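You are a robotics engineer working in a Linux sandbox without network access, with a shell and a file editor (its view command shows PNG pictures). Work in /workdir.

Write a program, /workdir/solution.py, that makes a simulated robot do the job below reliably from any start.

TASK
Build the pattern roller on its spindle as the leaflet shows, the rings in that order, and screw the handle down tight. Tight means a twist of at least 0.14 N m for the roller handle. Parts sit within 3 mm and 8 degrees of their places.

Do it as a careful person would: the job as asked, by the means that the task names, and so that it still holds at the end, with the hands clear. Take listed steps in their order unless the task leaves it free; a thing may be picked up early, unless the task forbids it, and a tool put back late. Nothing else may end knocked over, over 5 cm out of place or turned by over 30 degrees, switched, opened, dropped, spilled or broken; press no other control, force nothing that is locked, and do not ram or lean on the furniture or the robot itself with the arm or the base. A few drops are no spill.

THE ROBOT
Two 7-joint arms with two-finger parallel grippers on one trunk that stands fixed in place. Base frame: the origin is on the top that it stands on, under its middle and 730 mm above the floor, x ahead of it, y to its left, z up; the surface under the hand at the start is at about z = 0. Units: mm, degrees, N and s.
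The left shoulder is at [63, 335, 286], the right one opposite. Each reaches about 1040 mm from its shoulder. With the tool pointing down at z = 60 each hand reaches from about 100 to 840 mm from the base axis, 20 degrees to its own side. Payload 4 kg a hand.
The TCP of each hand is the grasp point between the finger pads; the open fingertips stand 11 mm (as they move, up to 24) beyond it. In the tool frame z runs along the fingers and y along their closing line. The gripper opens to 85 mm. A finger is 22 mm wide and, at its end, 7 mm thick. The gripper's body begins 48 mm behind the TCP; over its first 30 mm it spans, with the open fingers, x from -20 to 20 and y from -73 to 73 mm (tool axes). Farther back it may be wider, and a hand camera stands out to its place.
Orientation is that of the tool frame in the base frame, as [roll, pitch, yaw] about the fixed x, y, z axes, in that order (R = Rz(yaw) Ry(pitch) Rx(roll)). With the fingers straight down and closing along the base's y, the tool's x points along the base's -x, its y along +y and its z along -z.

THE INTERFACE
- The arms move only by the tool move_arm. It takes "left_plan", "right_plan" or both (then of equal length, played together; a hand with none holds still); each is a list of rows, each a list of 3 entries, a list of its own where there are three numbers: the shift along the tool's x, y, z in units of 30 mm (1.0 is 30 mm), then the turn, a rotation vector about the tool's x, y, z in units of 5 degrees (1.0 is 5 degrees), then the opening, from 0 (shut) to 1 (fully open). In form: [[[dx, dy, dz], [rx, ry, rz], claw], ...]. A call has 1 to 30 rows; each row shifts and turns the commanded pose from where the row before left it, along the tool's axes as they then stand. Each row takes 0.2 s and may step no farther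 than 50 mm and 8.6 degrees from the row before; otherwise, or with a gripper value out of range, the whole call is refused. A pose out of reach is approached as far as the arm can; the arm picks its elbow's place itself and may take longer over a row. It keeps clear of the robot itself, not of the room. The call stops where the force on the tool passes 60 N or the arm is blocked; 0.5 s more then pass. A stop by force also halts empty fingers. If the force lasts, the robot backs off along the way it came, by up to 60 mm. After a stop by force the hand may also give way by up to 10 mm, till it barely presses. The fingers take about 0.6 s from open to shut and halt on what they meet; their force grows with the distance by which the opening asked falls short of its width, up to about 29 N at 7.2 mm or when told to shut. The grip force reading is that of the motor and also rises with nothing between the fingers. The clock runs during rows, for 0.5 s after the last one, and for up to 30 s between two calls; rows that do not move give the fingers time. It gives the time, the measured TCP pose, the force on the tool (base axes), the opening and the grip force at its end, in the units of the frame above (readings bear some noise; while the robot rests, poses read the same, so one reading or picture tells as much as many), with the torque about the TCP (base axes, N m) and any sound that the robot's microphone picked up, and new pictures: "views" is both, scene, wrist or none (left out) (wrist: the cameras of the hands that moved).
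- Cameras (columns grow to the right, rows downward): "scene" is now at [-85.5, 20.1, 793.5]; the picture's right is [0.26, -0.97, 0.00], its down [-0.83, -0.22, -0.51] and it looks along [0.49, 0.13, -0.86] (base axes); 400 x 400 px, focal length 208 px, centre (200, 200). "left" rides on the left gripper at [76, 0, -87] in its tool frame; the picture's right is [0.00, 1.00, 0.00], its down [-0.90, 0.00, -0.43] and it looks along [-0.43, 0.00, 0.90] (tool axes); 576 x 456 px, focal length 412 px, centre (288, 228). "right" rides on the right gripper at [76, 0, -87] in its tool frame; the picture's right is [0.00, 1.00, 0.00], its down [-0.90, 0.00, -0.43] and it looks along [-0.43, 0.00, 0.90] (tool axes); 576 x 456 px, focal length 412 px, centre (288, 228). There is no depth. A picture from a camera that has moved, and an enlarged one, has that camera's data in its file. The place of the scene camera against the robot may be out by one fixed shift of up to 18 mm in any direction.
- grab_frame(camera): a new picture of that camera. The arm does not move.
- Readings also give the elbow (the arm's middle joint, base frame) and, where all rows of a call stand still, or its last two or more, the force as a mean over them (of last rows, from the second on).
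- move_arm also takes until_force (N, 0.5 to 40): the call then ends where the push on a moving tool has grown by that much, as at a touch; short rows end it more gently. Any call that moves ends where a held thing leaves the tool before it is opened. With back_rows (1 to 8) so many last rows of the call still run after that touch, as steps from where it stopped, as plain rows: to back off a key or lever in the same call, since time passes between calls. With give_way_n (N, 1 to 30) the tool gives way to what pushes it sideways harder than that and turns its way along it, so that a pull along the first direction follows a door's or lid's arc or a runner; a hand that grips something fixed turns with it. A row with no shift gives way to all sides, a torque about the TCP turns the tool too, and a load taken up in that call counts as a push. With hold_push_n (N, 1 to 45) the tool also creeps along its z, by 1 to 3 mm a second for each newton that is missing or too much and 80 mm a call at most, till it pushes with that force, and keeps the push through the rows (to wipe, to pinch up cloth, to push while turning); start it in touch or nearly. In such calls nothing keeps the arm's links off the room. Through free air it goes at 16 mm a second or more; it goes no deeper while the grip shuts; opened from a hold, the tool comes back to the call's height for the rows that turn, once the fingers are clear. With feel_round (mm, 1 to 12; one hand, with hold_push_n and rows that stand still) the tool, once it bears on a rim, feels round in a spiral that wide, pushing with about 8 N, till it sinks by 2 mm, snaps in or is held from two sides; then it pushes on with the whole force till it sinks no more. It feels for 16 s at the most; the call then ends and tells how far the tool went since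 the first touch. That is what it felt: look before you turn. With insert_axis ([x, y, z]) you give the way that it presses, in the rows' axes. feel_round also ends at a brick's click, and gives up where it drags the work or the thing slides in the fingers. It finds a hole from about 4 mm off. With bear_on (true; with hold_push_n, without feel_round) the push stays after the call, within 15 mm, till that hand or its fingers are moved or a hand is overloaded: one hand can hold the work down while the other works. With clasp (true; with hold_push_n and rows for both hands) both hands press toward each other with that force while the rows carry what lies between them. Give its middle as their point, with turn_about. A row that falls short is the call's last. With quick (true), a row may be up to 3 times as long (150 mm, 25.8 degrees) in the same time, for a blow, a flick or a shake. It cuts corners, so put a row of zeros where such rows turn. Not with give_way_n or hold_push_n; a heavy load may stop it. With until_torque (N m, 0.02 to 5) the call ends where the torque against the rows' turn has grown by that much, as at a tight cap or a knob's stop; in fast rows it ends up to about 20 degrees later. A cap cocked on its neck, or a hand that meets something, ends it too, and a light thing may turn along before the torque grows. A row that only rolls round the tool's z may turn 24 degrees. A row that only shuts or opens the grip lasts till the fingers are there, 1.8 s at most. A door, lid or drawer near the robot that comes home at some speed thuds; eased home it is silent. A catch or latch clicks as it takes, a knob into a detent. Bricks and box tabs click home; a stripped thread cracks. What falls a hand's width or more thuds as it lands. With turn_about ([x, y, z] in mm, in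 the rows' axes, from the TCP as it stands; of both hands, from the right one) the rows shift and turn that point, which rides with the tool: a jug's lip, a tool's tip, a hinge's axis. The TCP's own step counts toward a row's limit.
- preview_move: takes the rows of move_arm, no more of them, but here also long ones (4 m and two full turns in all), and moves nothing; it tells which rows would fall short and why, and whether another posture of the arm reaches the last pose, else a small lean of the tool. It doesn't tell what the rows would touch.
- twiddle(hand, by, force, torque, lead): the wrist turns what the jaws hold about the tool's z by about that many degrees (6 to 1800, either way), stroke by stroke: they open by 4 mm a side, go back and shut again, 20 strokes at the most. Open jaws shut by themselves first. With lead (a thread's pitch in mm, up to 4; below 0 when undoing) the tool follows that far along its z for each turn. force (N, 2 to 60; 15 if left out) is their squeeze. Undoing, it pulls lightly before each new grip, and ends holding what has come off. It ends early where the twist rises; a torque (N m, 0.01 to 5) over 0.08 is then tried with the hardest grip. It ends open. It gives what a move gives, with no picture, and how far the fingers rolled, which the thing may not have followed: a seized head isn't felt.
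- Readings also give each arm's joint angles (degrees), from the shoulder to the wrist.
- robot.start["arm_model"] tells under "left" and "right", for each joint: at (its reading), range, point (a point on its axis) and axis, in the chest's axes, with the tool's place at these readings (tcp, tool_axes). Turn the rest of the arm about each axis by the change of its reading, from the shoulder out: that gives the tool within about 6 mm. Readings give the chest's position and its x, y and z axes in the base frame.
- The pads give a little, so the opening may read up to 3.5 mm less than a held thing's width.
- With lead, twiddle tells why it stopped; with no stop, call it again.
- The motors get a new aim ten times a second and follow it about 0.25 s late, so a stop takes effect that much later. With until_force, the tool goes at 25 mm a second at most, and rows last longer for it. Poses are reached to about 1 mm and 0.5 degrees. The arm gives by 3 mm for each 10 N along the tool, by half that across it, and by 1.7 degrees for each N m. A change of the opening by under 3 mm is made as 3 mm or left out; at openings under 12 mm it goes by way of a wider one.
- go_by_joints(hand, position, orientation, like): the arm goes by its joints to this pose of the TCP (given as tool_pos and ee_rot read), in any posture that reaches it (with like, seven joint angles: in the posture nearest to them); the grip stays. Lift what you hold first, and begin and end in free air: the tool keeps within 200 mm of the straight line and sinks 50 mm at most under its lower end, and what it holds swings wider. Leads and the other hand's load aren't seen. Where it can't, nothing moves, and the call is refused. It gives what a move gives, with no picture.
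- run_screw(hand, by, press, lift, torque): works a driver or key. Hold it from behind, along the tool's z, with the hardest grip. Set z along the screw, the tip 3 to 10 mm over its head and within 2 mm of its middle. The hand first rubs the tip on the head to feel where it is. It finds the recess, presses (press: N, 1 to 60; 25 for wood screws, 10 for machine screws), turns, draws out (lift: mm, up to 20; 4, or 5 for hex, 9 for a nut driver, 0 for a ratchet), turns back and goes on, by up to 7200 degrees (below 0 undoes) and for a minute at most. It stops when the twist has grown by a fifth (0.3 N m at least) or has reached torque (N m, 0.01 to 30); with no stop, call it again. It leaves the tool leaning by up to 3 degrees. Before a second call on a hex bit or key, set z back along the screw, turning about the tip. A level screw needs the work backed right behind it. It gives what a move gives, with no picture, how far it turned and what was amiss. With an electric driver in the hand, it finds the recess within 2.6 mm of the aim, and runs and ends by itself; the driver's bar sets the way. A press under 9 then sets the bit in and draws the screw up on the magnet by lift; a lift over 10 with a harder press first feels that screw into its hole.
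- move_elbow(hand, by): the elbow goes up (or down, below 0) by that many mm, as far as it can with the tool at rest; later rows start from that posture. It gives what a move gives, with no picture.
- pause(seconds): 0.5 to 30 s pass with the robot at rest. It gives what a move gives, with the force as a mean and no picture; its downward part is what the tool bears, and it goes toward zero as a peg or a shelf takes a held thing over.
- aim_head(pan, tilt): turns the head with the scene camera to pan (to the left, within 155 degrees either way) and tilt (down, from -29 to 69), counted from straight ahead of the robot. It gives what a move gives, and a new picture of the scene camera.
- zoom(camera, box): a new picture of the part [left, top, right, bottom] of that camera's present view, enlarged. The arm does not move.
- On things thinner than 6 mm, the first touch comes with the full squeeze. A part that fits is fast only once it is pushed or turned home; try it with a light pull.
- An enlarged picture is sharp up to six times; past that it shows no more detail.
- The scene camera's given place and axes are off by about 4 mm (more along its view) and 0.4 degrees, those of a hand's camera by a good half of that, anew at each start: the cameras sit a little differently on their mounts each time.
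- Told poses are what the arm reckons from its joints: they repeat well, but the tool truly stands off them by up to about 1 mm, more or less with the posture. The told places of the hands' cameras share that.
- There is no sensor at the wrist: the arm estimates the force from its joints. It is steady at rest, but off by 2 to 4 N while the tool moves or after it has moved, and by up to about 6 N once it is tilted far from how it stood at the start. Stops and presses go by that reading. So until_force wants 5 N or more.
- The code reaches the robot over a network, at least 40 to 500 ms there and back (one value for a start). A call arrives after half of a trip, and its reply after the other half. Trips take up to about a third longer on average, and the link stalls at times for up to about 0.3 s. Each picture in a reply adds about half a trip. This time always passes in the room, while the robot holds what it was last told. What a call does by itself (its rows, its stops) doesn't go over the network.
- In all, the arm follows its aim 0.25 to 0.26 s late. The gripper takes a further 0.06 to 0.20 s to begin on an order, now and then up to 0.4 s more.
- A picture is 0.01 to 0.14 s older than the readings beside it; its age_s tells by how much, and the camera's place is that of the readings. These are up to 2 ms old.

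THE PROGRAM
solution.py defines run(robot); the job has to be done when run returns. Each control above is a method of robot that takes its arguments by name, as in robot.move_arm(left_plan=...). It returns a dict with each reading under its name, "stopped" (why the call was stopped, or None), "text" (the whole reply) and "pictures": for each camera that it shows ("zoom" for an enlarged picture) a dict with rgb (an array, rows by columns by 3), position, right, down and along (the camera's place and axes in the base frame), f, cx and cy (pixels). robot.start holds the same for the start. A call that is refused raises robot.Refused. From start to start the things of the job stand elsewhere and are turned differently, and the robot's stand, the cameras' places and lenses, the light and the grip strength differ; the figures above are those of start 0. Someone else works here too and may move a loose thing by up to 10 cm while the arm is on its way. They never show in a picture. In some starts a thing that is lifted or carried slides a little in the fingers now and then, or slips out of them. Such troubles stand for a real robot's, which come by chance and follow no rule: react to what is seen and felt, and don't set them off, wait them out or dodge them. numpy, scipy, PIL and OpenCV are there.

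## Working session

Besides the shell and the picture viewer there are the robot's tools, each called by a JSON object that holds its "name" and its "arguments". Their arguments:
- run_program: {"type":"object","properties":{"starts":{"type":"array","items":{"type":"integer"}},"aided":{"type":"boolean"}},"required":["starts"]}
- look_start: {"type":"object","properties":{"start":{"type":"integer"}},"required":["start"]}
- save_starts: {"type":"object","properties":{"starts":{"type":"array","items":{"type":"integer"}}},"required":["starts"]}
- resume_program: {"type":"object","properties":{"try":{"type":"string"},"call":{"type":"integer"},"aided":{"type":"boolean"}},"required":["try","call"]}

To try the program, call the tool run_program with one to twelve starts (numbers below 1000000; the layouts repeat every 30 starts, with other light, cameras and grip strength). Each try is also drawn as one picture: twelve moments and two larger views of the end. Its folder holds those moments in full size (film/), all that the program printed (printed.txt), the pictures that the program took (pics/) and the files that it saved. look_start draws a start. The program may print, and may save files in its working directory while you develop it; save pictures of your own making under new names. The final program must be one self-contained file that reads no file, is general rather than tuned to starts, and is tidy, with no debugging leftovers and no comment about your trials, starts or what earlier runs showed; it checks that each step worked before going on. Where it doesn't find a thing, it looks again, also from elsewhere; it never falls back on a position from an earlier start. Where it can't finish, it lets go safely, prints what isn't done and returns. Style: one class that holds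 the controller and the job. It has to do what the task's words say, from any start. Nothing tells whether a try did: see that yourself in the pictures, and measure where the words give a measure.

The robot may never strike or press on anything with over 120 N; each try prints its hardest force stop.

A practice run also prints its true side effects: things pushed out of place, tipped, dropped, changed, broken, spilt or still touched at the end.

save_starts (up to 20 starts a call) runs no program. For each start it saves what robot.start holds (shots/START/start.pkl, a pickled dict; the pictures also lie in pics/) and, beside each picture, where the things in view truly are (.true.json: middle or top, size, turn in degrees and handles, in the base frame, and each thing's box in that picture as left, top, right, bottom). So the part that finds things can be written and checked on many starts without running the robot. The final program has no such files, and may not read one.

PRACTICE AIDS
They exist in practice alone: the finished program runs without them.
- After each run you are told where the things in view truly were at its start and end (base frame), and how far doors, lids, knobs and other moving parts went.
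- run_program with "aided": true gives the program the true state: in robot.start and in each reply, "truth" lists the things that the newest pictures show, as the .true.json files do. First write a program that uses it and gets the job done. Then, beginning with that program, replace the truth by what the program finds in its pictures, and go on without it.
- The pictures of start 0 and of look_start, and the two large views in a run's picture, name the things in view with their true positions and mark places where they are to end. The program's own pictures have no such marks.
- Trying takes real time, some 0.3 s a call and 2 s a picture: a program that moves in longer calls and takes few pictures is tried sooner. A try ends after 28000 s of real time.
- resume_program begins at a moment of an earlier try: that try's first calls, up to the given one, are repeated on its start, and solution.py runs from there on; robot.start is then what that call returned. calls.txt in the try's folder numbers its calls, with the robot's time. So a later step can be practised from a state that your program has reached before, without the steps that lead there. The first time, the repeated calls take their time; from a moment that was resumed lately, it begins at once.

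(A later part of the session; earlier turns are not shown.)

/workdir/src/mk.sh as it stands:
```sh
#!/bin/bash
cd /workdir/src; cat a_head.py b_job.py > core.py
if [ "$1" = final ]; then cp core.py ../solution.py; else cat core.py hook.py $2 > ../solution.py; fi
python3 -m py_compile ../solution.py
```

```bash
cd /workdir && sed -n 331,620p src/b_job.py; cat src/hook.py; cat dev/t8.py
```

```text
        part = self.spindle[hand] @ pose(R=DOWN if held.pose[2, 2] > 0 else np.eye(3))
        seat = THREAD_START - 3 if kind is HANDLE else self.level + 0.5
        options = []
        for swing in range(0, 360, 90 if kind not in (HANDLE, COLLAR) else 10):
            def tool(foot):
                return pose((foot + kind.height / 2) * Z) @ part @ pose(R=turn(Z, swing)) @ back

            wrist = posture(hand, tool(seat))[6]
            if all(reachable(hand, tool(foot)) for foot in (max(seat, 160), TIP + 60)):
                turning = abs(wrist + 150 * SIDE[hand]) if kind is HANDLE else abs(wrist - self.wrist(hand)) + abs(wrist)
                options.append((turning, tool(0)))
        if not options:
            raise RuntimeError("the arm cannot hold it over the spindle")
        goal, foot = min(options, key=lambda option: option[0])[1], TIP
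        while foot > seat and self.room(hand, pose((foot - 1) * Z) @ goal, held.width)[1] > (1 if foot < seat + 9 else 3):
            foot = max(foot - 1, seat)
        if foot > max(seat + 8, BAR_TOP - 8):
            raise RuntimeError("the hand has no room at the spindle")
        return goal, foot

    # ------------------------------------------------------------ handling

    def pick(self, kind):
        """Find a loose part of this kind and take it; gives the hand that holds it."""
        for lookout in (None, *LOOKOUTS):
            for view in self.overview(lookout).values() if lookout else ():
                self.draw(view)
            for _ in range(4):
                blobs = find_blobs(self.plans[kind], kind)
                if not blobs:
                    break
                spot = min(blobs, key=lambda blob: (blob.fill < 0.6, np.linalg.norm(blob.spot - self.board[:2, 3]))).spot
                hand = min(SIDE, key=lambda hand: abs(np.linalg.norm(spot - (60, 330 * SIDE[hand])) - 400)
                           - 100 * (hand in self.out) + 500 * (np.linalg.norm(spot - (60, 330 * SIDE[hand])) < 200))
                T = self.inspect(hand, kind, spot)
                if T is not None:
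                    return self.grasp(kind, T)
        raise RuntimeError("it is nowhere in sight")

    def grasp(self, kind, T):
        """Grip the part at T and lift it; gives the hand that holds it."""
        self.forget(kind, T[:2, 3])
        hand, goal, width, gap = self.plan_grasp(kind, T)
        ready = goal @ pose(-70 * Z)
        self.opening[hand] = gap / 85
        self.travel(hand, at_height(ready, max(CRUISE, ready[2, 3])))
        self.move(hand, ready, hold=1)
        view = self.look_at(hand, kind, T, 10)
        found, score, _ = fit([view], part_edges(kind), T, (3, 3, 0.3, 1, 1, 1), axes=np.eye(3))
        if score < 0.4 or np.linalg.norm(found[:3, 3] - T[:3, 3]) > 4:
            self.rise(hand)
            self.draw(self.look(hand))
            raise RuntimeError("it has been moved")
        goal = pose(found[:3, 3] - T[:3, 3]) @ goal
        self.move(hand, goal @ pose(-32 * Z))
        self.guarded(hand, goal)
        self.grip(hand, 0)
        self.begun = True
        self.take(hand, kind, width, found)
        self.move(hand, ready if np.linalg.norm(T[:2, 3] - self.board[:2, 3]) > 15 else pose(40 * Z) @ goal)
        self.rise(hand)
        self.holding(hand)
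        return hand

    def take(self, hand, kind, width, T):
        """Note that the hand has closed on the part at T."""
        part = np.linalg.inv(self.tool(hand)) @ T
        part[1, 3] = 0
        tilt = np.degrees(np.arccos(min(1, abs(part[2, 2]) if kind is not HANDLE else abs(part[2, :2]).max())))
        self.held[hand] = SimpleNamespace(kind=kind, width=width, pose=part, tilt=tilt)
        self.holding(hand)

    def holding(self, hand):
        """What the hand holds; it is trouble if the jaws say otherwise."""
        held, gap = self.held[hand], self.readings[hand + "_finger_gap"]
        if gap < 5:
            del self.held[hand]
            raise RuntimeError("it is not in the fingers")
        if not -4.5 < gap - held.width < 2:
            raise RuntimeError("it sits askew in the fingers")
        return held

    def release(self, hand, gap):
        self.grip(hand, min(gap, 85))
        self.held.pop(hand, None)

    def set_down(self, hand):
        """Lay the held part flat on a free spot of the board."""
        held = self.held[hand]
        spots = carry(self.board, list(product(range(-100, 101, 10), range(-180, 181, 10), [BOARD[2]])))
        room = np.minimum(post_distance(spots, [(*self.board[:2, 3], 70, 99), *(post[:3] + (99,) for post in self.clutter())]), 70)
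        part = held.pose[:3, :3]
        flat = part[:, 2] if held.kind is not HANDLE else part[:, np.argmax(abs(part[2, :2]))]
        tilt = np.clip(np.degrees(np.arctan2(flat[0] * np.sign(flat[2]), abs(flat[2]))), -35, 35)
        clutter = self.clutter()
        for spot, yaw in product(spots[np.argsort(-room)[:150]], range(0, 360, 45)):
            goal = pose(spot, turn(Z, yaw) @ DOWN @ turn(Y, -tilt))
            low = np.vstack([carry(goal @ held.pose, part_hull(held.kind)), carry(goal, hand_surface(held.width))])
            goal = pose((BOARD[2] + 0.5 - low[:, 2].min()) * Z) @ goal
            if (reachable(hand, goal) and reachable(hand, at_height(goal, CRUISE))
                    and self.room(hand, goal, min(held.width + 14, 85), clutter)[1] > 12):
                break
        else:
            raise RuntimeError("there is no free spot to lay it on")
        self.travel(hand, at_height(goal, CRUISE + 20))
        self.move(hand, pose(25 * Z) @ goal)
        self.move(hand, goal, step=5, until_force=7)
        self.release(hand, held.width + 14)
        self.rise(hand)
        self.draw(self.look(hand))

    def free(self, hand):
        """Get a hand empty and up after a failed step."""
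        if hand in self.held and self.readings[hand + "_finger_gap"] > 5:
            self.rise(hand)
            self.set_down(hand)
        else:
            self.release(hand, self.readings[hand + "_finger_gap"] + 12)
            self.rise(hand)

    def thread(self, hand):
        """Bring the held part over the spindle and down onto it. Rings are let go; the handle is kept."""
        held = self.held[hand]
        shoulder = TIP if held.kind in (HANDLE, COLLAR) else BAR_TOP
        for attempt in range(4):
            goal, _ = self.plan_threading(hand)
            beyond = carry(held.pose, part_hull(held.kind))[:, 2].max()
            self.travel(hand, pose(carry(self.spindle[hand], TIP * Z), goal[:3, :3]) @ pose((-34, 0, -beyond - 55)))
            self.in_hand(hand)
            self.track_spindle(hand)
            goal, foot = self.plan_threading(hand)
            self.travel(hand, pose((TIP + 30) * Z) @ goal)
            self.holding(hand)
            self.align(hand, pose((TIP + 4) * Z) @ goal)
            if shoulder == BAR_TOP and not self.lower(hand, TIP - BAR_TOP + 1):
                self.align(hand, pose((BAR_TOP + 3) * Z) @ goal)
            self.lower(hand, self.tool(hand)[2, 3] - goal[2, 3] - foot)
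            if attempt >= 2 and self.tool(hand)[2, 3] - goal[2, 3] > shoulder - 3:
                self.follow(hand, [self.aim[hand]] * 3, hold_push_n=6, feel_round=4,
                            insert_axis=(-self.aim[hand][2, :3]).tolist())
            self.holding(hand)
            if self.tool(hand)[2, 3] - goal[2, 3] < shoulder - 5:
                if held.kind is not HANDLE:
                    self.release(hand, held.width + 10)
                return
            self.move(hand, pose((TIP + 35) * Z) @ goal)
        raise RuntimeError("it does not go onto the spindle")

    def hand_over(self, giver):
        """Pass the handle to the other hand, which takes it lengthwise by its blind end."""
        taker = OTHER[giver]
        grip = pose(HANDOVER, turn(X, -45 * SIDE[taker]) @ turn(Z, -90 * SIDE[taker]) @ DOWN)
        for flip in (0, 180):
            part = self.held[giver].pose
            shown = pose(HANDOVER, turn(X, -45 * SIDE[giver]) @ turn(Z, 90 * SIDE[giver]) @ DOWN
                         @ turn(Z, flip) @ part[:3, :3].round())
            self.travel(giver, shown @ np.linalg.inv(part), alone=False)
            self.opening[taker] = 45 / 85
            self.travel(taker, grip @ pose(-140 * Z), alone=False)
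            T = self.in_hand(giver)
            T = self.tool(giver) @ T
            if not shows_hole(self.look_at(taker, HANDLE, T, 6), T):
                break
        else:
            raise RuntimeError("its blind end cannot be told from the other")
        along = T[:3, 2] * np.sign(T[:3, 2] @ grip[:3, 2])
        across = unit(np.cross(along, grip[:3, 0]))
        grip = pose(T[:3, 3], np.column_stack([np.cross(across, along), across, along]))
        jaws = (self.tool(giver)[:3, 3] - T[:3, 3]) @ along
        goal = grip @ pose((jaws - 14 - fingertip(HANDLE.width)) * Z)
        self.move(taker, goal @ pose(-30 * Z))
        self.guarded(taker, goal)
        self.grip(taker, 0)
        self.take(taker, HANDLE, HANDLE.width, T)
        self.release(giver, 50)
        self.move(giver, self.aim[giver] @ pose(-90 * Z))
        self.park(giver)
        return taker

    def wound_back(self, hand, T):
        """T rolled back by as many quarter turns as the wrist allows."""
        return T @ pose(R=turn(Z, -90 * ((SIDE[hand] * posture(hand, T)[6] + 162) // 90)))

    def twist(self, hand, end, **options):
        """Turn clockwise about the spindle, following the thread, till the wrist stands at `end`."""
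        angle = end - SIDE[hand] * self.wrist(hand)
        axis = pose(carry(self.spindle[hand], TIP * Z), self.spindle[hand][:3, :3])
        start = np.linalg.inv(axis) @ self.aim[hand]
        path = [axis @ pose(-PITCH * a / 360 * Z, turn(Z, -a)) @ start for a in np.linspace(0, angle, int(angle / 8.4) + 2)[1:]]
        self.follow(hand, path, **options)

    def torque(self, hand):
        return self.readings[hand + "_wrist_torque"][2]

    # ------------------------------------------------------------ moving

    def note(self, reply):
        self.readings.update(reply)
        return reply

    def tool(self, hand):
        turned = Rotation.from_euler("xyz", self.readings[hand + "_ee_rot"], degrees=True)
        return pose(self.readings[hand + "_tool_pos"], turned.as_matrix())

    def wrist(self, hand):
        return self.readings[hand + "_joint angles"][6]

    def follow(self, hand, path, **options):
        """Lead the tool through these poses, one a row; gives the reason if it stopped short."""
        steps = [offset(a, b) for a, b in zip([self.aim[hand], *path], path)]
        rows = [[(step[:3] / 30).round(6).tolist(), (np.degrees(step[3:]) / 5).round(6).tolist(), self.opening[hand]]
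                for step in steps]
        for first in range(0, len(rows), 30):
            reply = self.note(self.robot.move_arm(**{hand + "_plan": rows[first:first + 30]}, **options))
            stopped = reply["stopped"] or ("out of reach" in reply["text"] and "out of reach")
            self.aim[hand] = self.tool(hand) if stopped or "hold_push_n" in options else path[first:first + 30][-1]
            if stopped:
                return stopped
        return None

    def move(self, hand, goal, step=40, hold=0, **options):
        """Move in a straight line. Only a guarded move may stop short without trouble."""
        start = self.aim[hand]
        change = offset(start, goal)
        count = int(max(np.linalg.norm(change[:3]) / step, np.degrees(np.linalg.norm(change[3:])) / 8)) + 1
        stopped = self.follow(hand, [nudge(start, change * i / count) for i in range(1, count + 1)] + [goal] * hold, **options)
        if stopped and not options:
            raise RuntimeError(f"the {hand} arm stopped: {stopped}")
        return stopped

    def guarded(self, hand, goal):
        """Move slowly to a pose at which the hand should touch nothing."""
        if self.move(hand, goal, step=5, until_force=9) and np.linalg.norm(offset(self.tool(hand), goal)[:3]) > 3:
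            raise RuntimeError("the fingers met something on the way")

    def lower(self, hand, by):
        return self.move(hand, pose(-by * Z) @ self.aim[hand], step=4, until_force=7)

    def align(self, hand, goal):
        """Move to a pose nearby, and trim till the arm's own reading agrees with it."""
        roll = np.degrees(offset(self.aim[hand], goal)[5])
        if abs(roll) > 10 or abs(posture(hand, goal)[6] - self.wrist(hand)) > 10:
            self.roll(hand, SIDE[hand] * (posture(hand, goal)[6] - self.wrist(hand)))
        self.move(hand, pose(goal[:3, 3] - self.tool(hand)[:3, 3]) @ pose(self.aim[hand][:3, 3], goal[:3, :3]), hold=1)
        for _ in range(4):
            miss = goal[:3, 3] - self.tool(hand)[:3, 3]
            if np.linalg.norm(miss[:2]) < 0.3:
                break
            self.move(hand, pose(0.8 * miss) @ self.aim[hand], hold=1)

    def roll(self, hand, degrees, hold=0):
        path = [self.aim[hand] @ pose(R=turn(Z, a)) for a in np.linspace(0, degrees, int(abs(degrees) / 23) + 2)[1:]]
        self.follow(hand, path + path[-1:] * hold)

    def grip(self, hand, gap):
        self.opening[hand] = gap / 85
        self.follow(hand, [self.aim[hand]] * 2)

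    def rise(self, hand):
        """Go straight up till the hand and what it holds are clear of everything."""
        self.aim[hand] = self.aim[hand]
        if self.aim[hand][2, 3] < CRUISE - 1:
            self.move(hand, at_height(self.aim[hand], CRUISE))

    def travel(self, hand, goal, alone=True):
        """Go through free air to a pose, elbow up; as a rule the other hand makes way first."""
        if alone and OTHER[hand] in self.out:
            self.park(OTHER[hand])
        self.out.add(hand)
        if np.linalg.norm(goal[:2, 3] - self.aim[hand][:2, 3]) > 75:
            self.rise(hand)
        joints = posture(hand, goal)
        roll = np.clip(joints[6], -165, 165) - self.wrist(hand)
        if abs(roll) > 20 or abs(self.readings[hand + "_finger_gap"] - 85 * self.opening[hand]) > 4 and hand not in self.held:
            self.roll(hand, SIDE[hand] * roll)
        angles = Rotation.from_matrix(goal[:3, :3]).as_euler("xyz", degrees=True)
        self.note(self.robot.go_by_joints(hand=hand, position=goal[:3, 3].tolist(), orientation=angles.tolist(),
                                          like=joints.tolist()))
        self.aim[hand] = goal

    def park(self, hand):
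        aside = upright(hand, (240, 470 * SIDE[hand], 420), 0)
        self.travel(hand, with_wrist(hand, aside, np.clip(self.wrist(hand), -150, 150)), alone=False)
        self.out.discard(hand)


def run(robot):
    RollerJob(robot).build()


# ---- dev hook
import pickle as _pk, time as _tm
np.set_printoptions(precision=2, suppress=True, linewidth=220)
_log = open('log.txt', 'w'); _J = [None]; _N = [0]
def L(*a): print('%6.1f' % _J[0].readings['time_s'], *a, file=_log, flush=True)
def D(T): return None if T is None else np.r_[T[:3, 3], Rotation.from_matrix(T[:3, :3]).as_euler('xyz', degrees=True)].round(2)
_mv = make_view
def make_view(p):
    v = _mv(p); _N[0] += 1; v.n = _N[0]; v.pic = p; return v
def _dump(tag, views, edges, T, **kw):
    for v in views:
        img = v.pic['rgb'][:, :, ::-1].copy()
        for u in project(v, carry(T, edges(carry(np.linalg.inv(T), v.cam[:3, 3]))[0])):
            cv2.circle(img, tuple(np.round(np.clip(u, -999, 999) * 16).astype(int)), 18, (255, 0, 255), -1, cv2.LINE_AA, 4)
        cv2.putText(img, '%d %s' % (v.n, tag), (5, 22), 0, .7, (0, 255, 255), 2)
        cv2.imwrite('v%03d.jpg' % v.n, img)
        _pk.dump(dict(pic={k: (cv2.imencode('.png', x)[1] if k == 'rgb' else x) for k, x in v.pic.items()}, cam=v.cam, wood=getattr(v, 'wood', None), T=T, tag=tag,
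                      tool={h: _J[0].tool(h) for h in SIDE}, truth=_J[0].readings.get('truth'), **kw), open('v%03d.pkl' % v.n, 'wb'))
import sys as _sys
_bf, _fit = best_fit, fit
def _tru(T):
    tr = _J[0].readings.get('truth') or []
    if not tr: return ''
    t = min(tr, key=lambda t: np.linalg.norm(T[:3, 3] - t['centre']))
    return 'truth %s d=%s tilt %s yaw %s' % (t['name'][:6], T[:3, 3] - t['centre'], t['tilt'], t['yaw']) if np.linalg.norm(T[:3, 3] - t['centre']) < 20 else ''
def best_fit(views, edges, guesses, spread, **o):
    T, s = _bf(views, edges, guesses, spread, **o); tag = _sys._getframe(1).f_code.co_name
    L('  fit', tag, [v.n for v in views], '%.2f' % s, D(T)[:3], 'lean %.1f' % lean(T[:3, 2]), _tru(T)); _dump(tag + ' %.2f' % s, views, edges, T); return T, s
def fit(views, edges, guess, spread, **o):
    r = _fit(views, edges, guess, spread, **o); tag = _sys._getframe(1).f_code.co_name
    if tag != '<genexpr>':
        L('  fit', tag, [v.n for v in views], '%.2f' % r[1], D(r[0]), 'shift', r[0][:3, 3] - guess[:3, 3], '' if r[2] is None else np.r_[r[2][:3], np.degrees(r[2][3:])]); _dump(tag + ' %.2f' % r[1], views, edges, r[0])
    return r
_cm = colour_match
def colour_match(v, k, T):
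    r = _cm(v, k, T); L('  colour %.2f' % r); return r
def _wrap(name, show):
    f = getattr(RollerJob, name)
    def g(self, *a, **k):
        _J[0] = self
        try: r = f(self, *a, **k)
        except Exception as e:
            if not hasattr(e, 'logged'): e.logged = 1; L('!!', name, repr(e))
            raise
        s = show(self, r, *a, **k)
        if s: L(name, *s)
        return r
    setattr(RollerJob, name, g)
def _st(s, h): return ['err', (s.tool(h)[:3, 3] - s.aim[h][:3, 3]), 'z %.1f' % s.tool(h)[2, 3], 'F', s.readings[h + '_force'], 'gap', s.readings[h + '_finger_gap']]
_wrap('build', lambda s, r: ['end'])
_wrap('survey', lambda s, r: [D(s.board), D(s.leaflet)])
_wrap('add_ring', lambda s, r, k: ['==== done', k.name])
_wrap('plan_grasp', lambda s, r, k, T: [k.name, r[0], D(r[1]), r[2], r[3], 'part in tool', D(np.linalg.inv(r[1]) @ T), 'room', np.array(s.room(r[0], r[1], r[3], s.clutter()))])
_wrap('in_hand', lambda s, r, h: [D(r)])
_wrap('plan_threading', lambda s, r, h: [D(r[0]), r[1]] if _sys._getframe(2).f_locals.get('beyond') else None)
_wrap('align', lambda s, r, h, g: ['miss', s.tool(h)[:3, 3] - g[:3, 3], np.degrees(offset(g, s.tool(h))[3:]), s.readings[h + '_force']])
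_wrap('lower', lambda s, r, h, by: ['%.1f' % by, bool(r), D(s.tool(h))[:3], *_st(s, h)])
_wrap('guarded', lambda s, r, h, g: _st(s, h))
_wrap('twist', lambda s, r, h, e, **k: [s.wrist(h), 'tq', s.torque(h), s.readings['stopped'], *_st(s, h)])
_wrap('grip', lambda s, r, h, g: [g, 'tq', s.torque(h), *_st(s, h)])
_wrap('roll', lambda s, r, h, d, hold=0: ['tq', s.torque(h)] if hold == 2 else None)
_wrap('set_down', lambda s, r, h: [D(s.tool(h))])
_wrap('travel', lambda s, r, h, g, **k: ['OFF', h, D(g), D(s.tool(h)), s.readings['stopped']] if np.linalg.norm(offset(g, s.tool(h)) * (1, 1, 1, 100, 100, 100)) > 3 else None)
_wrap('note', lambda s, r, rep: [{k: v for k, v in rep.items() if k in ('heard', 'stopped') and v}] if rep.get('heard') or rep.get('stopped') else None)
_wrap('free', lambda s, r, h: [h])
for _n in ('move', 'thread', 'grasp', 'pick', 'holding', 'tighten', 'hand_over', 'calibrate'): _wrap(_n, lambda *a, **k: None)
import sys,json,time; sys.path.insert(0,'/workdir/src')
from core import *
np.set_printoptions(precision=0,suppress=True,linewidth=200)
def layout(s):
    T={}
    for c in ('scene','left','right'):
        for t in json.load(open(f'/workdir/shots/{s}/pics/000_{c}.true.json'))['things']: T[(t['name'],tuple(t['centre']))]=t
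    return list(T.values())
def ppose(t,b):
    c=np.array(t['centre']); d=c[:2]-b[:2]; e=np.maximum(abs(d)-(140,220)+3,0)*np.sign(d)
    if not e.any(): e=(abs(d)-(140,220)==(abs(d)-(140,220)).max())*np.sign(d)
    ax=np.cross(Z,unit(np.r_[e,0.]))
    if t['name']=='roller handle':
        u=t['box']; tilt=abs(t['tilt']-90)
        return [pose(c,turn(ax,tilt)@turn(Z,t['yaw']+a)@turn(Y,90)) for a in (0,90)]
    return [pose(c,turn(ax,t['tilt']))]
for s in map(int,sys.argv[1:]) if sys.argv[1:] else range(30):
    th=layout(s); g=[t for t in th if 'spindle' in t['name'] or 'board' in t['name']]
    if not g: print(s,'?'); continue
    b=np.array(g[0]['centre'])*[1,1,0]
    J=RollerJob.__new__(RollerJob); J.board=pose(b); J.spindle={h:pose(b) for h in SIDE}; J.out=set(SIDE); J.stack=[]; J.held={}
    J.readings={h+'_joint angles':[0]*7 for h in SIDE}
    lf=[t for t in th if 'leaflet' in t['name']]
    J.leaflet=pose((lf[0]['centre'][0]-94,lf[0]['centre'][1],0),turn(Z,lf[0]['yaw']+90)) if lf else pose(b+(176,240,0))
    loose=[t for t in th if t['name'] in [k.name for k in KINDS]]
    out=[]; t0=time.time()
    for kind in LEAFLET_ORDER+(HANDLE,):
        c=[t for t in loose if t['name']==kind.name]
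        if not c: out.append('-'); J.stack.append(kind); continue
        t=min(c,key=lambda t:np.linalg.norm(t['centre']-b)); loose.remove(t)
        J.clutter=lambda:[(*q['centre'][:2],(q['size'][0]/2+1 if 'handle' not in q['name'] else 20),32) for q in loose]
        for T in ppose(t,b):
          try:
            h,G,w,gap=J.plan_grasp(kind,T); P=np.linalg.inv(G)@T; rm=J.room(h,G,gap,J.clutter())[1]
            beta=np.degrees(np.arctan(P[0,2]/P[2,2])) if kind is not HANDLE else np.degrees(np.arcsin(P[2,2]))
            if abs(beta)>1 or rm<5 or (kind is HANDLE and abs(P[0,3])>1) or w>60:
                ex=''
                if kind is not HANDLE:
                    J.held={h:SimpleNamespace(kind=kind,width=w,pose=P)}
                    try: ex='foot %.0f/%d'%(J.plan_threading(h)[1],J.level)
                    except RuntimeError as e: ex=str(e)
                out.append(f"[{kind.name[:5]} {t['centre'][:2]} t{t['tilt']} {h[0]} b{beta:.0f} w{w:.0f}+{gap-w:.0f} dx{P[0,3]:.0f} tip{fingertip(w)-P[2,3]:.0f} r{rm:.0f} {ex}]")
          except RuntimeError as e: out.append(f"[FAIL {kind.name[:5]} {t['centre']} t{t['tilt']}]")
        if kind is not HANDLE: J.stack.append(kind)
    print(s,'%.0fs'%(time.time()-t0),*out,flush=True)
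```

```bash
cd /workdir && sed -i "s/u=t\['box'\]; //" dev/t8.py && src/mk.sh dev && timeout 550 python3 dev/t8.py $(seq 6 29)
```

```text
6 4s [leaf  [235.0, 254.0] t24 r b-20 w46+14 dx0 tip6 r36 foot 152/146] [rolle [340.0, 121.0] t90 r b0 w24+14 dx-8 tip11 r6 ]
7 5s [rolle [272.0, 23.0] t90 r b10 w24+8 dx-24 tip0 r3 ] [rolle [272.0, 23.0] t90 l b10 w24+14 dx-24 tip0 r12 ]
8 5s [leaf  [492.0, -107.0] t24 r b-10 w46+14 dx-0 tip6 r21 foot 157/101] [daisy [326.0, 43.0] t0 r b10 w46+14 dx-0 tip4 r12 foot 156/116] [blue  [204.0, -239.0] t22 l b10 w58+14 dx-0 tip3 r31 foot 192/191]
9 7s [wave  [364.0, 50.0] t0 r b10 w46+14 dx0 tip4 r7 foot 156/131] [leaf  [174.0, 252.0] t26 r b20 w46+14 dx5 tip6 r10 foot 152/146]
10 5s [blue  [273.0, -250.0] t22 l b-20 w58+14 dx0 tip3 r49 foot 156/91] [leaf  [238.0, 204.0] t24 r b-20 w46+14 dx0 tip6 r64 foot 152/146] [daisy [489.0, -132.0] t27 r b-10 w46+14 dx0 tip6 r39 foot 162/161] [rolle [269.0, -40.0] t90 l b10 w24+14 dx-24 tip-0 r8 ] [rolle [269.0, -40.0] t90 r b0 w24+14 dx-24 tip10 r12 ]
11 5s [leaf  [491.0, 131.0] t25 l b10 w46+14 dx-5 tip6 r7 foot 157/101] [wave  [332.0, -47.0] t0 l b10 w46+14 dx0 tip4 r9 foot 156/131]
12 7s [blue  [198.0, -232.0] t21 l b10 w58+14 dx0 tip3 r17 foot 159/91] [brass [268.0, -11.0] t0 r b10 w34+14 dx5 tip2 r7 foot 202/201] [rolle [425.0, 18.0] t90 r b-0 w68+14 dx0 tip10 r12 ]
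13 7s [brass [275.0, 7.0] t0 l b10 w34+14 dx5 tip2 r6 foot 202/201]
14 4s [brass [492.0, 124.0] t30 l b20 w34+14 dx0 tip3 r11 foot 204/201]
15 4s [daisy [199.0, -41.0] t31 r b20 w46+14 dx0 tip6 r13 foot 162/161]
16 5s [brass [160.0, 286.0] t0 r b10 w34+14 dx5 tip2 r6 foot 202/201]
17 4s [wave  [258.0, 331.0] t0 l b10 w46+14 dx-0 tip4 r70 foot 176/176]
18 5s [blue  [278.0, 394.0] t0 l b10 w58+14 dx5 tip2 r72 foot 192/191]
19 5s [leaf  [197.0, 2.0] t28 l b-20 w46+14 dx0 tip6 r32 foot 154/101] [leaf  [218.0, 315.0] t0 r b-10 w46+14 dx0 tip4 r27 foot 156/146]
20 3s [brass [439.0, -156.0] t35 r b-10 w34+14 dx0 tip3 r45 foot 203/201]
21 5s [leaf  [195.0, 39.0] t25 l b-10 w46+14 dx0 tip6 r23 foot 157/146] [wave  [193.0, 267.0] t23 r b20 w46+14 dx-0 tip6 r26 foot 176/176] [rolle [308.0, 67.0] t90 l b-0 w68+14 dx0 tip9 r5 ] [rolle [308.0, 67.0] t90 l b10 w24+14 dx0 tip9 r6 ]
22 5s [blue  [224.0, -150.0] t22 l b-10 w58+14 dx0 tip3 r33 foot 159/91] [leaf  [199.0, 305.0] t22 r b-30 w46+14 dx0 tip5 r9 foot 146/146] [daisy [197.0, -63.0] t27 l b-10 w46+14 dx0 tip6 r29 foot 162/161] [rolle [423.0, 9.0] t90 r b0 w24+14 dx-16 tip11 r8 ]
23 11s [leaf  [168.0, 299.0] t31 l b30 w46+14 dx0 tip0 r35 foot 146/146] [blue  [210.0, -154.0] t19 l b-10 w58+14 dx-0 tip3 r65 foot 192/191] [rolle [147.0, 85.0] t109 r b10 w24+14 dx0 tip10 r33 ] [rolle [147.0, 85.0] t109 r b10 w24+14 dx0 tip10 r44 ]
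24 6s [wave  [339.0, -39.0] t0 l b10 w46+14 dx-5 tip3 r8 foot 154/131] [brass [492.0, 50.0] t30 l b-20 w34+14 dx0 tip3 r11 foot 204/201]
25 4s [wave  [418.0, -1.0] t0 l b0 w46+14 dx-5 tip6 r5 foot 157/131]
26 6s [leaf  [271.0, 322.0] t0 l b10 w46+14 dx0 tip4 r70 foot 156/146]
27 3s [leaf  [157.0, 276.0] t0 r b10 w46+14 dx-0 tip4 r7 foot 156/146]
28 4s [blue  [290.0, 387.0] t0 l b10 w58+14 dx5 tip2 r60 foot 192/191]
29 3s [blue  [267.0, -150.0] t22 l b-10 w58+14 dx0 tip3 r39 foot 159/91] [wave  [143.0, 42.0] t24 r b20 w46+14 dx0 tip6 r34 foot 176/176]
```

{"name": "run_program", "arguments": {"starts": [4], "aided": true}}

```text
start 4: the program ran to its end; ended at 1045 s after 586 calls; force stops 0; side effects: none; picture: runs/018_start4/film.png
truly, at the start (base frame, mm): blue guide ring middle [303.0, -163.0, 17.0], turned 93.0 degrees; leaf pattern ring middle [314.0, 197.0, 20.0], turned -84.0 degrees; daisy pattern ring middle [227.0, -24.0, 20.0], turned 61.0 degrees; wave pattern ring middle [423.0, 56.0, 20.0], turned 158.0 degrees; leaf pattern ring middle [339.0, -87.0, 20.0], turned 20.0 degrees; daisy pattern ring middle [343.0, 122.0, 20.0], turned -90.0 degrees; wave pattern ring middle [283.0, 89.0, 20.0], turned -94.0 degrees; blue guide ring middle [393.0, 316.0, 5.0], turned 34.0 degrees; brass collar middle [433.0, 122.0, 17.0], turned -90.0 degrees; roller handle middle [466.0, -41.0, 24.0], turned 135.0 degrees; roller spindle middle [343.0, 25.0, 121.0], turned -90.0 degrees; green guide ring middle [433.0, -155.0, 17.0], turned -90.0 degrees; pattern roller ware board middle [343.0, 25.0, 34.0], turned -90.0 degrees; green guide ring middle [433.0, 205.0, 17.0], turned -90.0 degrees
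truly, at the end (base frame, mm): blue guide ring middle [343.0, 25.0, 96.0], turned 178.0 degrees; leaf pattern ring middle [343.0, 25.0, 153.0], turned 177.0 degrees; daisy pattern ring middle [343.0, 25.0, 168.0], turned -94.0 degrees; leaf pattern ring middle [343.0, 25.0, 108.0], turned 88.0 degrees; daisy pattern ring middle [343.0, 25.0, 123.0], turned -94.0 degrees; wave pattern ring middle [343.0, 25.0, 138.0], turned 177.0 degrees; blue guide ring middle [343.0, 25.0, 196.0], turned -4.0 degrees; brass collar middle [343.0, 25.0, 206.0], turned 160.0 degrees; roller handle middle [343.0, 25.0, 245.0], turned -53.0 degrees
solution.py:1172: UserWarning: Gimbal lock detected. Setting third angle to zero since it is not possible to uniquely determine all angles.
  s = show(self, r, *a, **k)
tightening the handle: it turns without getting tight
tightening the handle: it is tight but does not sit on the collar
tightening the handle: it found no way there; nothing moved
The roller is built and its handle is tight.
```

```bash
cd /workdir; cut -c1-230 runs/018_start4/log.txt | head -75
```

```text
   6.0   fit find_board [3, 4] 0.47 [340.86  21.98   0.    -0.    -0.    -0.16] shift [ 0.86 -2.02  0.  ] 
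   6.0 survey [340.86  21.98   0.    -0.    -0.    -0.16] [514. 382.   0.   0.   0.  -2.]
  19.9   fit calibrate [5] 0.62 [344.09  25.46   2.86] lean 0.1 
  39.7   fit calibrate [5, 6, 7, 8] 0.58 [342.88  24.23   0.    -0.07  -0.04   0.2 ] shift [-1.21 -1.24  0.  ] [ 0.7  -0.5   2.09 -0.13  0.23 -0.34]
  58.9   fit calibrate [9] 0.59 [345.55  22.34   1.4 ] lean 0.2 
  78.3   fit calibrate [9, 10, 11, 12] 0.55 [343.56  24.13   0.    -0.09  -0.03   0.02] shift [-2.    1.79  0.  ] [-1.77  0.36  1.23 -0.2   0.1  -0.24]
  91.6   fit locate [14, 15] 0.77 [ 303.48 -163.8    17.24] lean 1.7 truth blue g d=[ 0.48 -0.8   0.24] tilt 0 yaw 93.0
  91.6   colour 0.91
  91.6 plan_grasp blue guide ring right [ 303.45 -163.77   32.82 -180.      0.   -130.  ] 58.0 72.0 part in tool [   0.      0.     15.82  180.      0.   -130.  ] room [ 5.17 38.74]
  99.0   fit grasp [16] 0.80 [ 303.12 -163.67   16.97   -0.02   -0.11   -0.  ] shift [-0.33  0.1  -0.03] 
 102.6 guarded err [ 0.08  0.17 -0.19] z 32.6 F [-0.7, -0.5, 1.8] gap 72.0
 104.5 grip 0 tq -0.22 err [-0.02 -0.03 -0.09] z 32.7 F [-0.9, -0.6, 1.8] gap 58.0
 112.2   fit in_hand [17] 0.73 [317.45  46.72 284.83] lean 0.3 truth blue g d=[ 0.45 -0.28 -0.17] tilt 0 yaw 180.0
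 112.2 in_hand [   0.28    0.16   16.07 -179.57    0.35 -130.2 ]
 112.2   fit track_spindle [18] 0.58 [343.6   24.18   0.  ] lean 0.1 
 112.2 plan_threading [343.36  24.6   21.07 179.96  -0.64 -40.29] 159
 118.2 align miss [ 0.04  0.1  -0.57] [ 0.04  0.06 -0.09] [2.7, -1.6, -0.2]
 120.4 lower 28.0 False [343.9  24.5 221.9] err [0.28 0.12 0.35] z 221.9 F [-1.7, -0.1, 0.5] gap 57.6
 126.3 align miss [ 0.64 -0.1   0.13] [ 0.04 -0.04 -0.09] [-1.9, 0.6, -0.4]
 129.3 lower 42.1 False [343.6  25.1 180.2] err [ 0.07 -0.1   0.15] z 180.2 F [-0.5, 0.1, 2.8] gap 57.6
 130.7 grip 68.0 tq -0.03 err [-0.03 -0.2  -0.05] z 180.0 F [-0.4, 0.3, 3.3] gap 68.8
 132.8   fit on_spindle [19] 0.63 [343.55  24.77  95.38] lean 1.0 truth blue g d=[ 0.55 -0.23 -0.62] tilt 0 yaw -179.0
 132.8   colour 0.85
 132.8 add_ring ==== done blue guide ring
 138.4   fit locate [21, 22] 0.69 [339.33 -87.69  19.04] lean 0.7 truth leaf p d=[ 0.33 -0.69 -0.96] tilt 0 yaw 20.0
 138.4   colour 0.88
 138.4 plan_grasp leaf pattern ring right [ 339.4   -87.75   35.06  180.      0.   -104.88] 46.0 60.0 part in tool [  0.     0.    15.56 180.     0.   120.  ] room [ 4.2  25.58]
 147.2   fit grasp [23] 0.76 [339.54 -87.5   19.45  -0.54  -0.27 135.12] shift [ 0.14  0.25 -0.06] 
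 150.8 guarded err [-0.24 -0.   -1.01] z 34.0 F [1.2, -1.0, -0.3] gap 60.8
 152.6 grip 0 tq -0.23 err [ 0.06 -0.   -0.61] z 34.4 F [1.0, -0.8, 0.0] gap 45.6
 159.8   fit in_hand [24] 0.67 [326.59  54.67 284.51] lean 2.0 truth leaf p d=[ 0.59 -0.33 -0.49] tilt 0 yaw 65.0
 159.8 in_hand [   0.29   -0.51   17.99 -178.93   -1.13  144.87]
 159.8   fit track_spindle [25] 0.60 [343.81  24.32   0.  ] lean 0.1 
 159.8 plan_threading [ 343.62   23.77   25.49 -179.83    1.46  -34.7 ] 155
 170.5 align miss [-0.52  1.03 -0.49] [ 0.03 -0.14 -0.2 ] [2.4, 0.3, 0.3]
 172.7 lower 28.0 False [344.   24.2 226.3] err [ 0.51  0.11 -0.11] z 226.3 F [-0.3, -0.6, -0.1] gap 45.6
 178.6 align miss [0.18 0.03 0.21] [ 0.03 -0.14 -0.2 ] [0.5, 0.0, 0.0]
 181.8 lower 46.2 False [343.6  23.3 180.4] err [0.25 0.06 0.34] z 180.4 F [-0.6, -0.2, 1.3] gap 45.6
 183.1 grip 56.0 tq -0.1 err [0.25 0.16 0.64] z 180.7 F [-0.4, -0.2, 1.8] gap 56.4
 185.3   fit on_spindle [26] 0.62 [343.42  23.74 108.88] lean 0.8 truth leaf p d=[ 0.42 -1.26 -0.12] tilt 0 yaw 90.0
 185.3   colour 0.81
 185.3 add_ring ==== done leaf pattern ring
 194.0   fit locate [28, 29] 0.67 [343.27 121.35  20.5 ] lean 1.5 truth daisy  d=[ 0.27 -0.65  0.5 ] tilt 0 yaw -90.0
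 194.0   colour 0.83
 194.0 plan_grasp daisy pattern ring right [ 343.14  121.19   35.06 -180.      0.     79.66] 46.0 60.0 part in tool [  -0.      0.     15.56 -180.      0.   -100.  ] room [4.2  9.02]
 203.0   fit grasp [30] 0.68 [343.56 121.6   19.69   0.53  -0.21 179.66] shift [0.42 0.41 0.19] 
 206.6 guarded err [ 0.04 -0.1  -0.46] z 34.8 F [-0.3, -1.4, 1.7] gap 60.4
 208.5 grip 0 tq -0.07 err [-0.06 -0.1  -0.46] z 34.8 F [-0.3, -1.6, 2.0] gap 45.6
 213.9   fit in_hand [31] 0.59 [338.2   -9.83 286.52] lean 0.9 truth daisy  d=[ 0.2  -0.83 -0.48] tilt 1 yaw -90.0
 213.9 in_hand [  -0.78    0.45   15.78 -178.72    0.26 -100.06]
 213.9   fit track_spindle [32] 0.66 [343.55  24.03   0.  ] lean 0.1 
 213.9 plan_threading [343.16  24.55  23.29 179.92  -1.22  79.62] 157
 222.4 align miss [-0.76  0.05  0.01] [ 0.08 -0.02  0.02] [0.0, -0.4, -1.3]
 224.6 lower 28.0 False [342.7  23.8 224. ] err [ 0.13 -0.68  0.06] z 224.0 F [0.8, 0.1, 2.2] gap 45.6
 230.5 align miss [-0.46 -0.05 -0.49] [ 0.08 -0.02  0.02] [-1.1, 0.3, -0.4]
 233.5 lower 43.5 False [342.8  24.4 180.3] err [-0.04 -0.18 -0.3 ] z 180.3 F [-0.8, 0.0, 1.5] gap 45.6
 235.0 grip 56.0 tq -0.09 err [ 0.06  0.02 -0.3 ] z 180.3 F [-0.7, -0.2, 1.8] gap 56.4
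 237.4   fit on_spindle [33] 0.62 [343.83  24.8  123.85] lean 1.0 truth daisy  d=[ 0.83 -0.2  -0.15] tilt 0 yaw -91.0
 237.4   colour 0.85
 237.4 add_ring ==== done daisy pattern ring
 242.6   fit locate [35, 36] 0.72 [283.62  88.27  20.18] lean 1.2 truth wave p d=[ 0.62 -0.73  0.18] tilt 0 yaw -94.0
 242.6   colour 0.87
 242.6 plan_grasp wave pattern ring right [283.63  88.13  35.06 180.     0.   140.  ] 46.0 60.0 part in tool [  0.     0.    15.56 180.     0.   140.  ] room [4.2  8.85]
 250.4   fit grasp [37] 0.77 [283.27  88.62  19.59  -0.59  -0.5    0.  ] shift [-0.36  0.48  0.09] 
 254.0 guarded err [-0.07 -0.22 -1.06] z 34.1 F [-0.1, -0.7, 1.0] gap 60.4
 255.6 grip 0 tq -0.13 err [ 0.03 -0.12 -0.56] z 34.6 F [0.1, -1.0, 1.1] gap 45.6
 264.6   fit in_hand [38] 0.72 [321.16  -2.27 285.77] lean 0.8 truth wave p d=[ 0.16 -1.27 -1.23] tilt 1 yaw 176.0
 264.6 in_hand [  0.1    0.62  16.34 179.09   1.17 144.09]
 264.6   fit track_spindle [39] 0.61 [343.38  23.9    0.  ] lean 0.1 
 264.6 plan_threading [342.56  23.88  23.83 179.87  -1.43  53.75] 157
 270.6 align miss [-0.26  0.02  0.17] [0.13 0.07 0.06] [-0.4, -0.6, 0.5]
 273.0 lower 28.0 False [342.2  23.7 224.8] err [ 0.09 -0.53 -0.08] z 224.8 F [-0.4, -1.6, 1.4] gap 45.6
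 278.9 align miss [-0.26 -0.08 -0.23] [0.13 0.07 0.06] [0.4, -1.0, -0.5]
 281.9 lower 43.8 False [342.6  24.  180.2] err [ 0.43  0.22 -0.87] z 180.2 F [1.0, -0.4, 0.3] gap 45.6
 283.3 grip 56.0 tq -0.17 err [ 0.43  0.22 -0.77] z 180.3 F [1.1, -0.5, 0.8] gap 56.4
```

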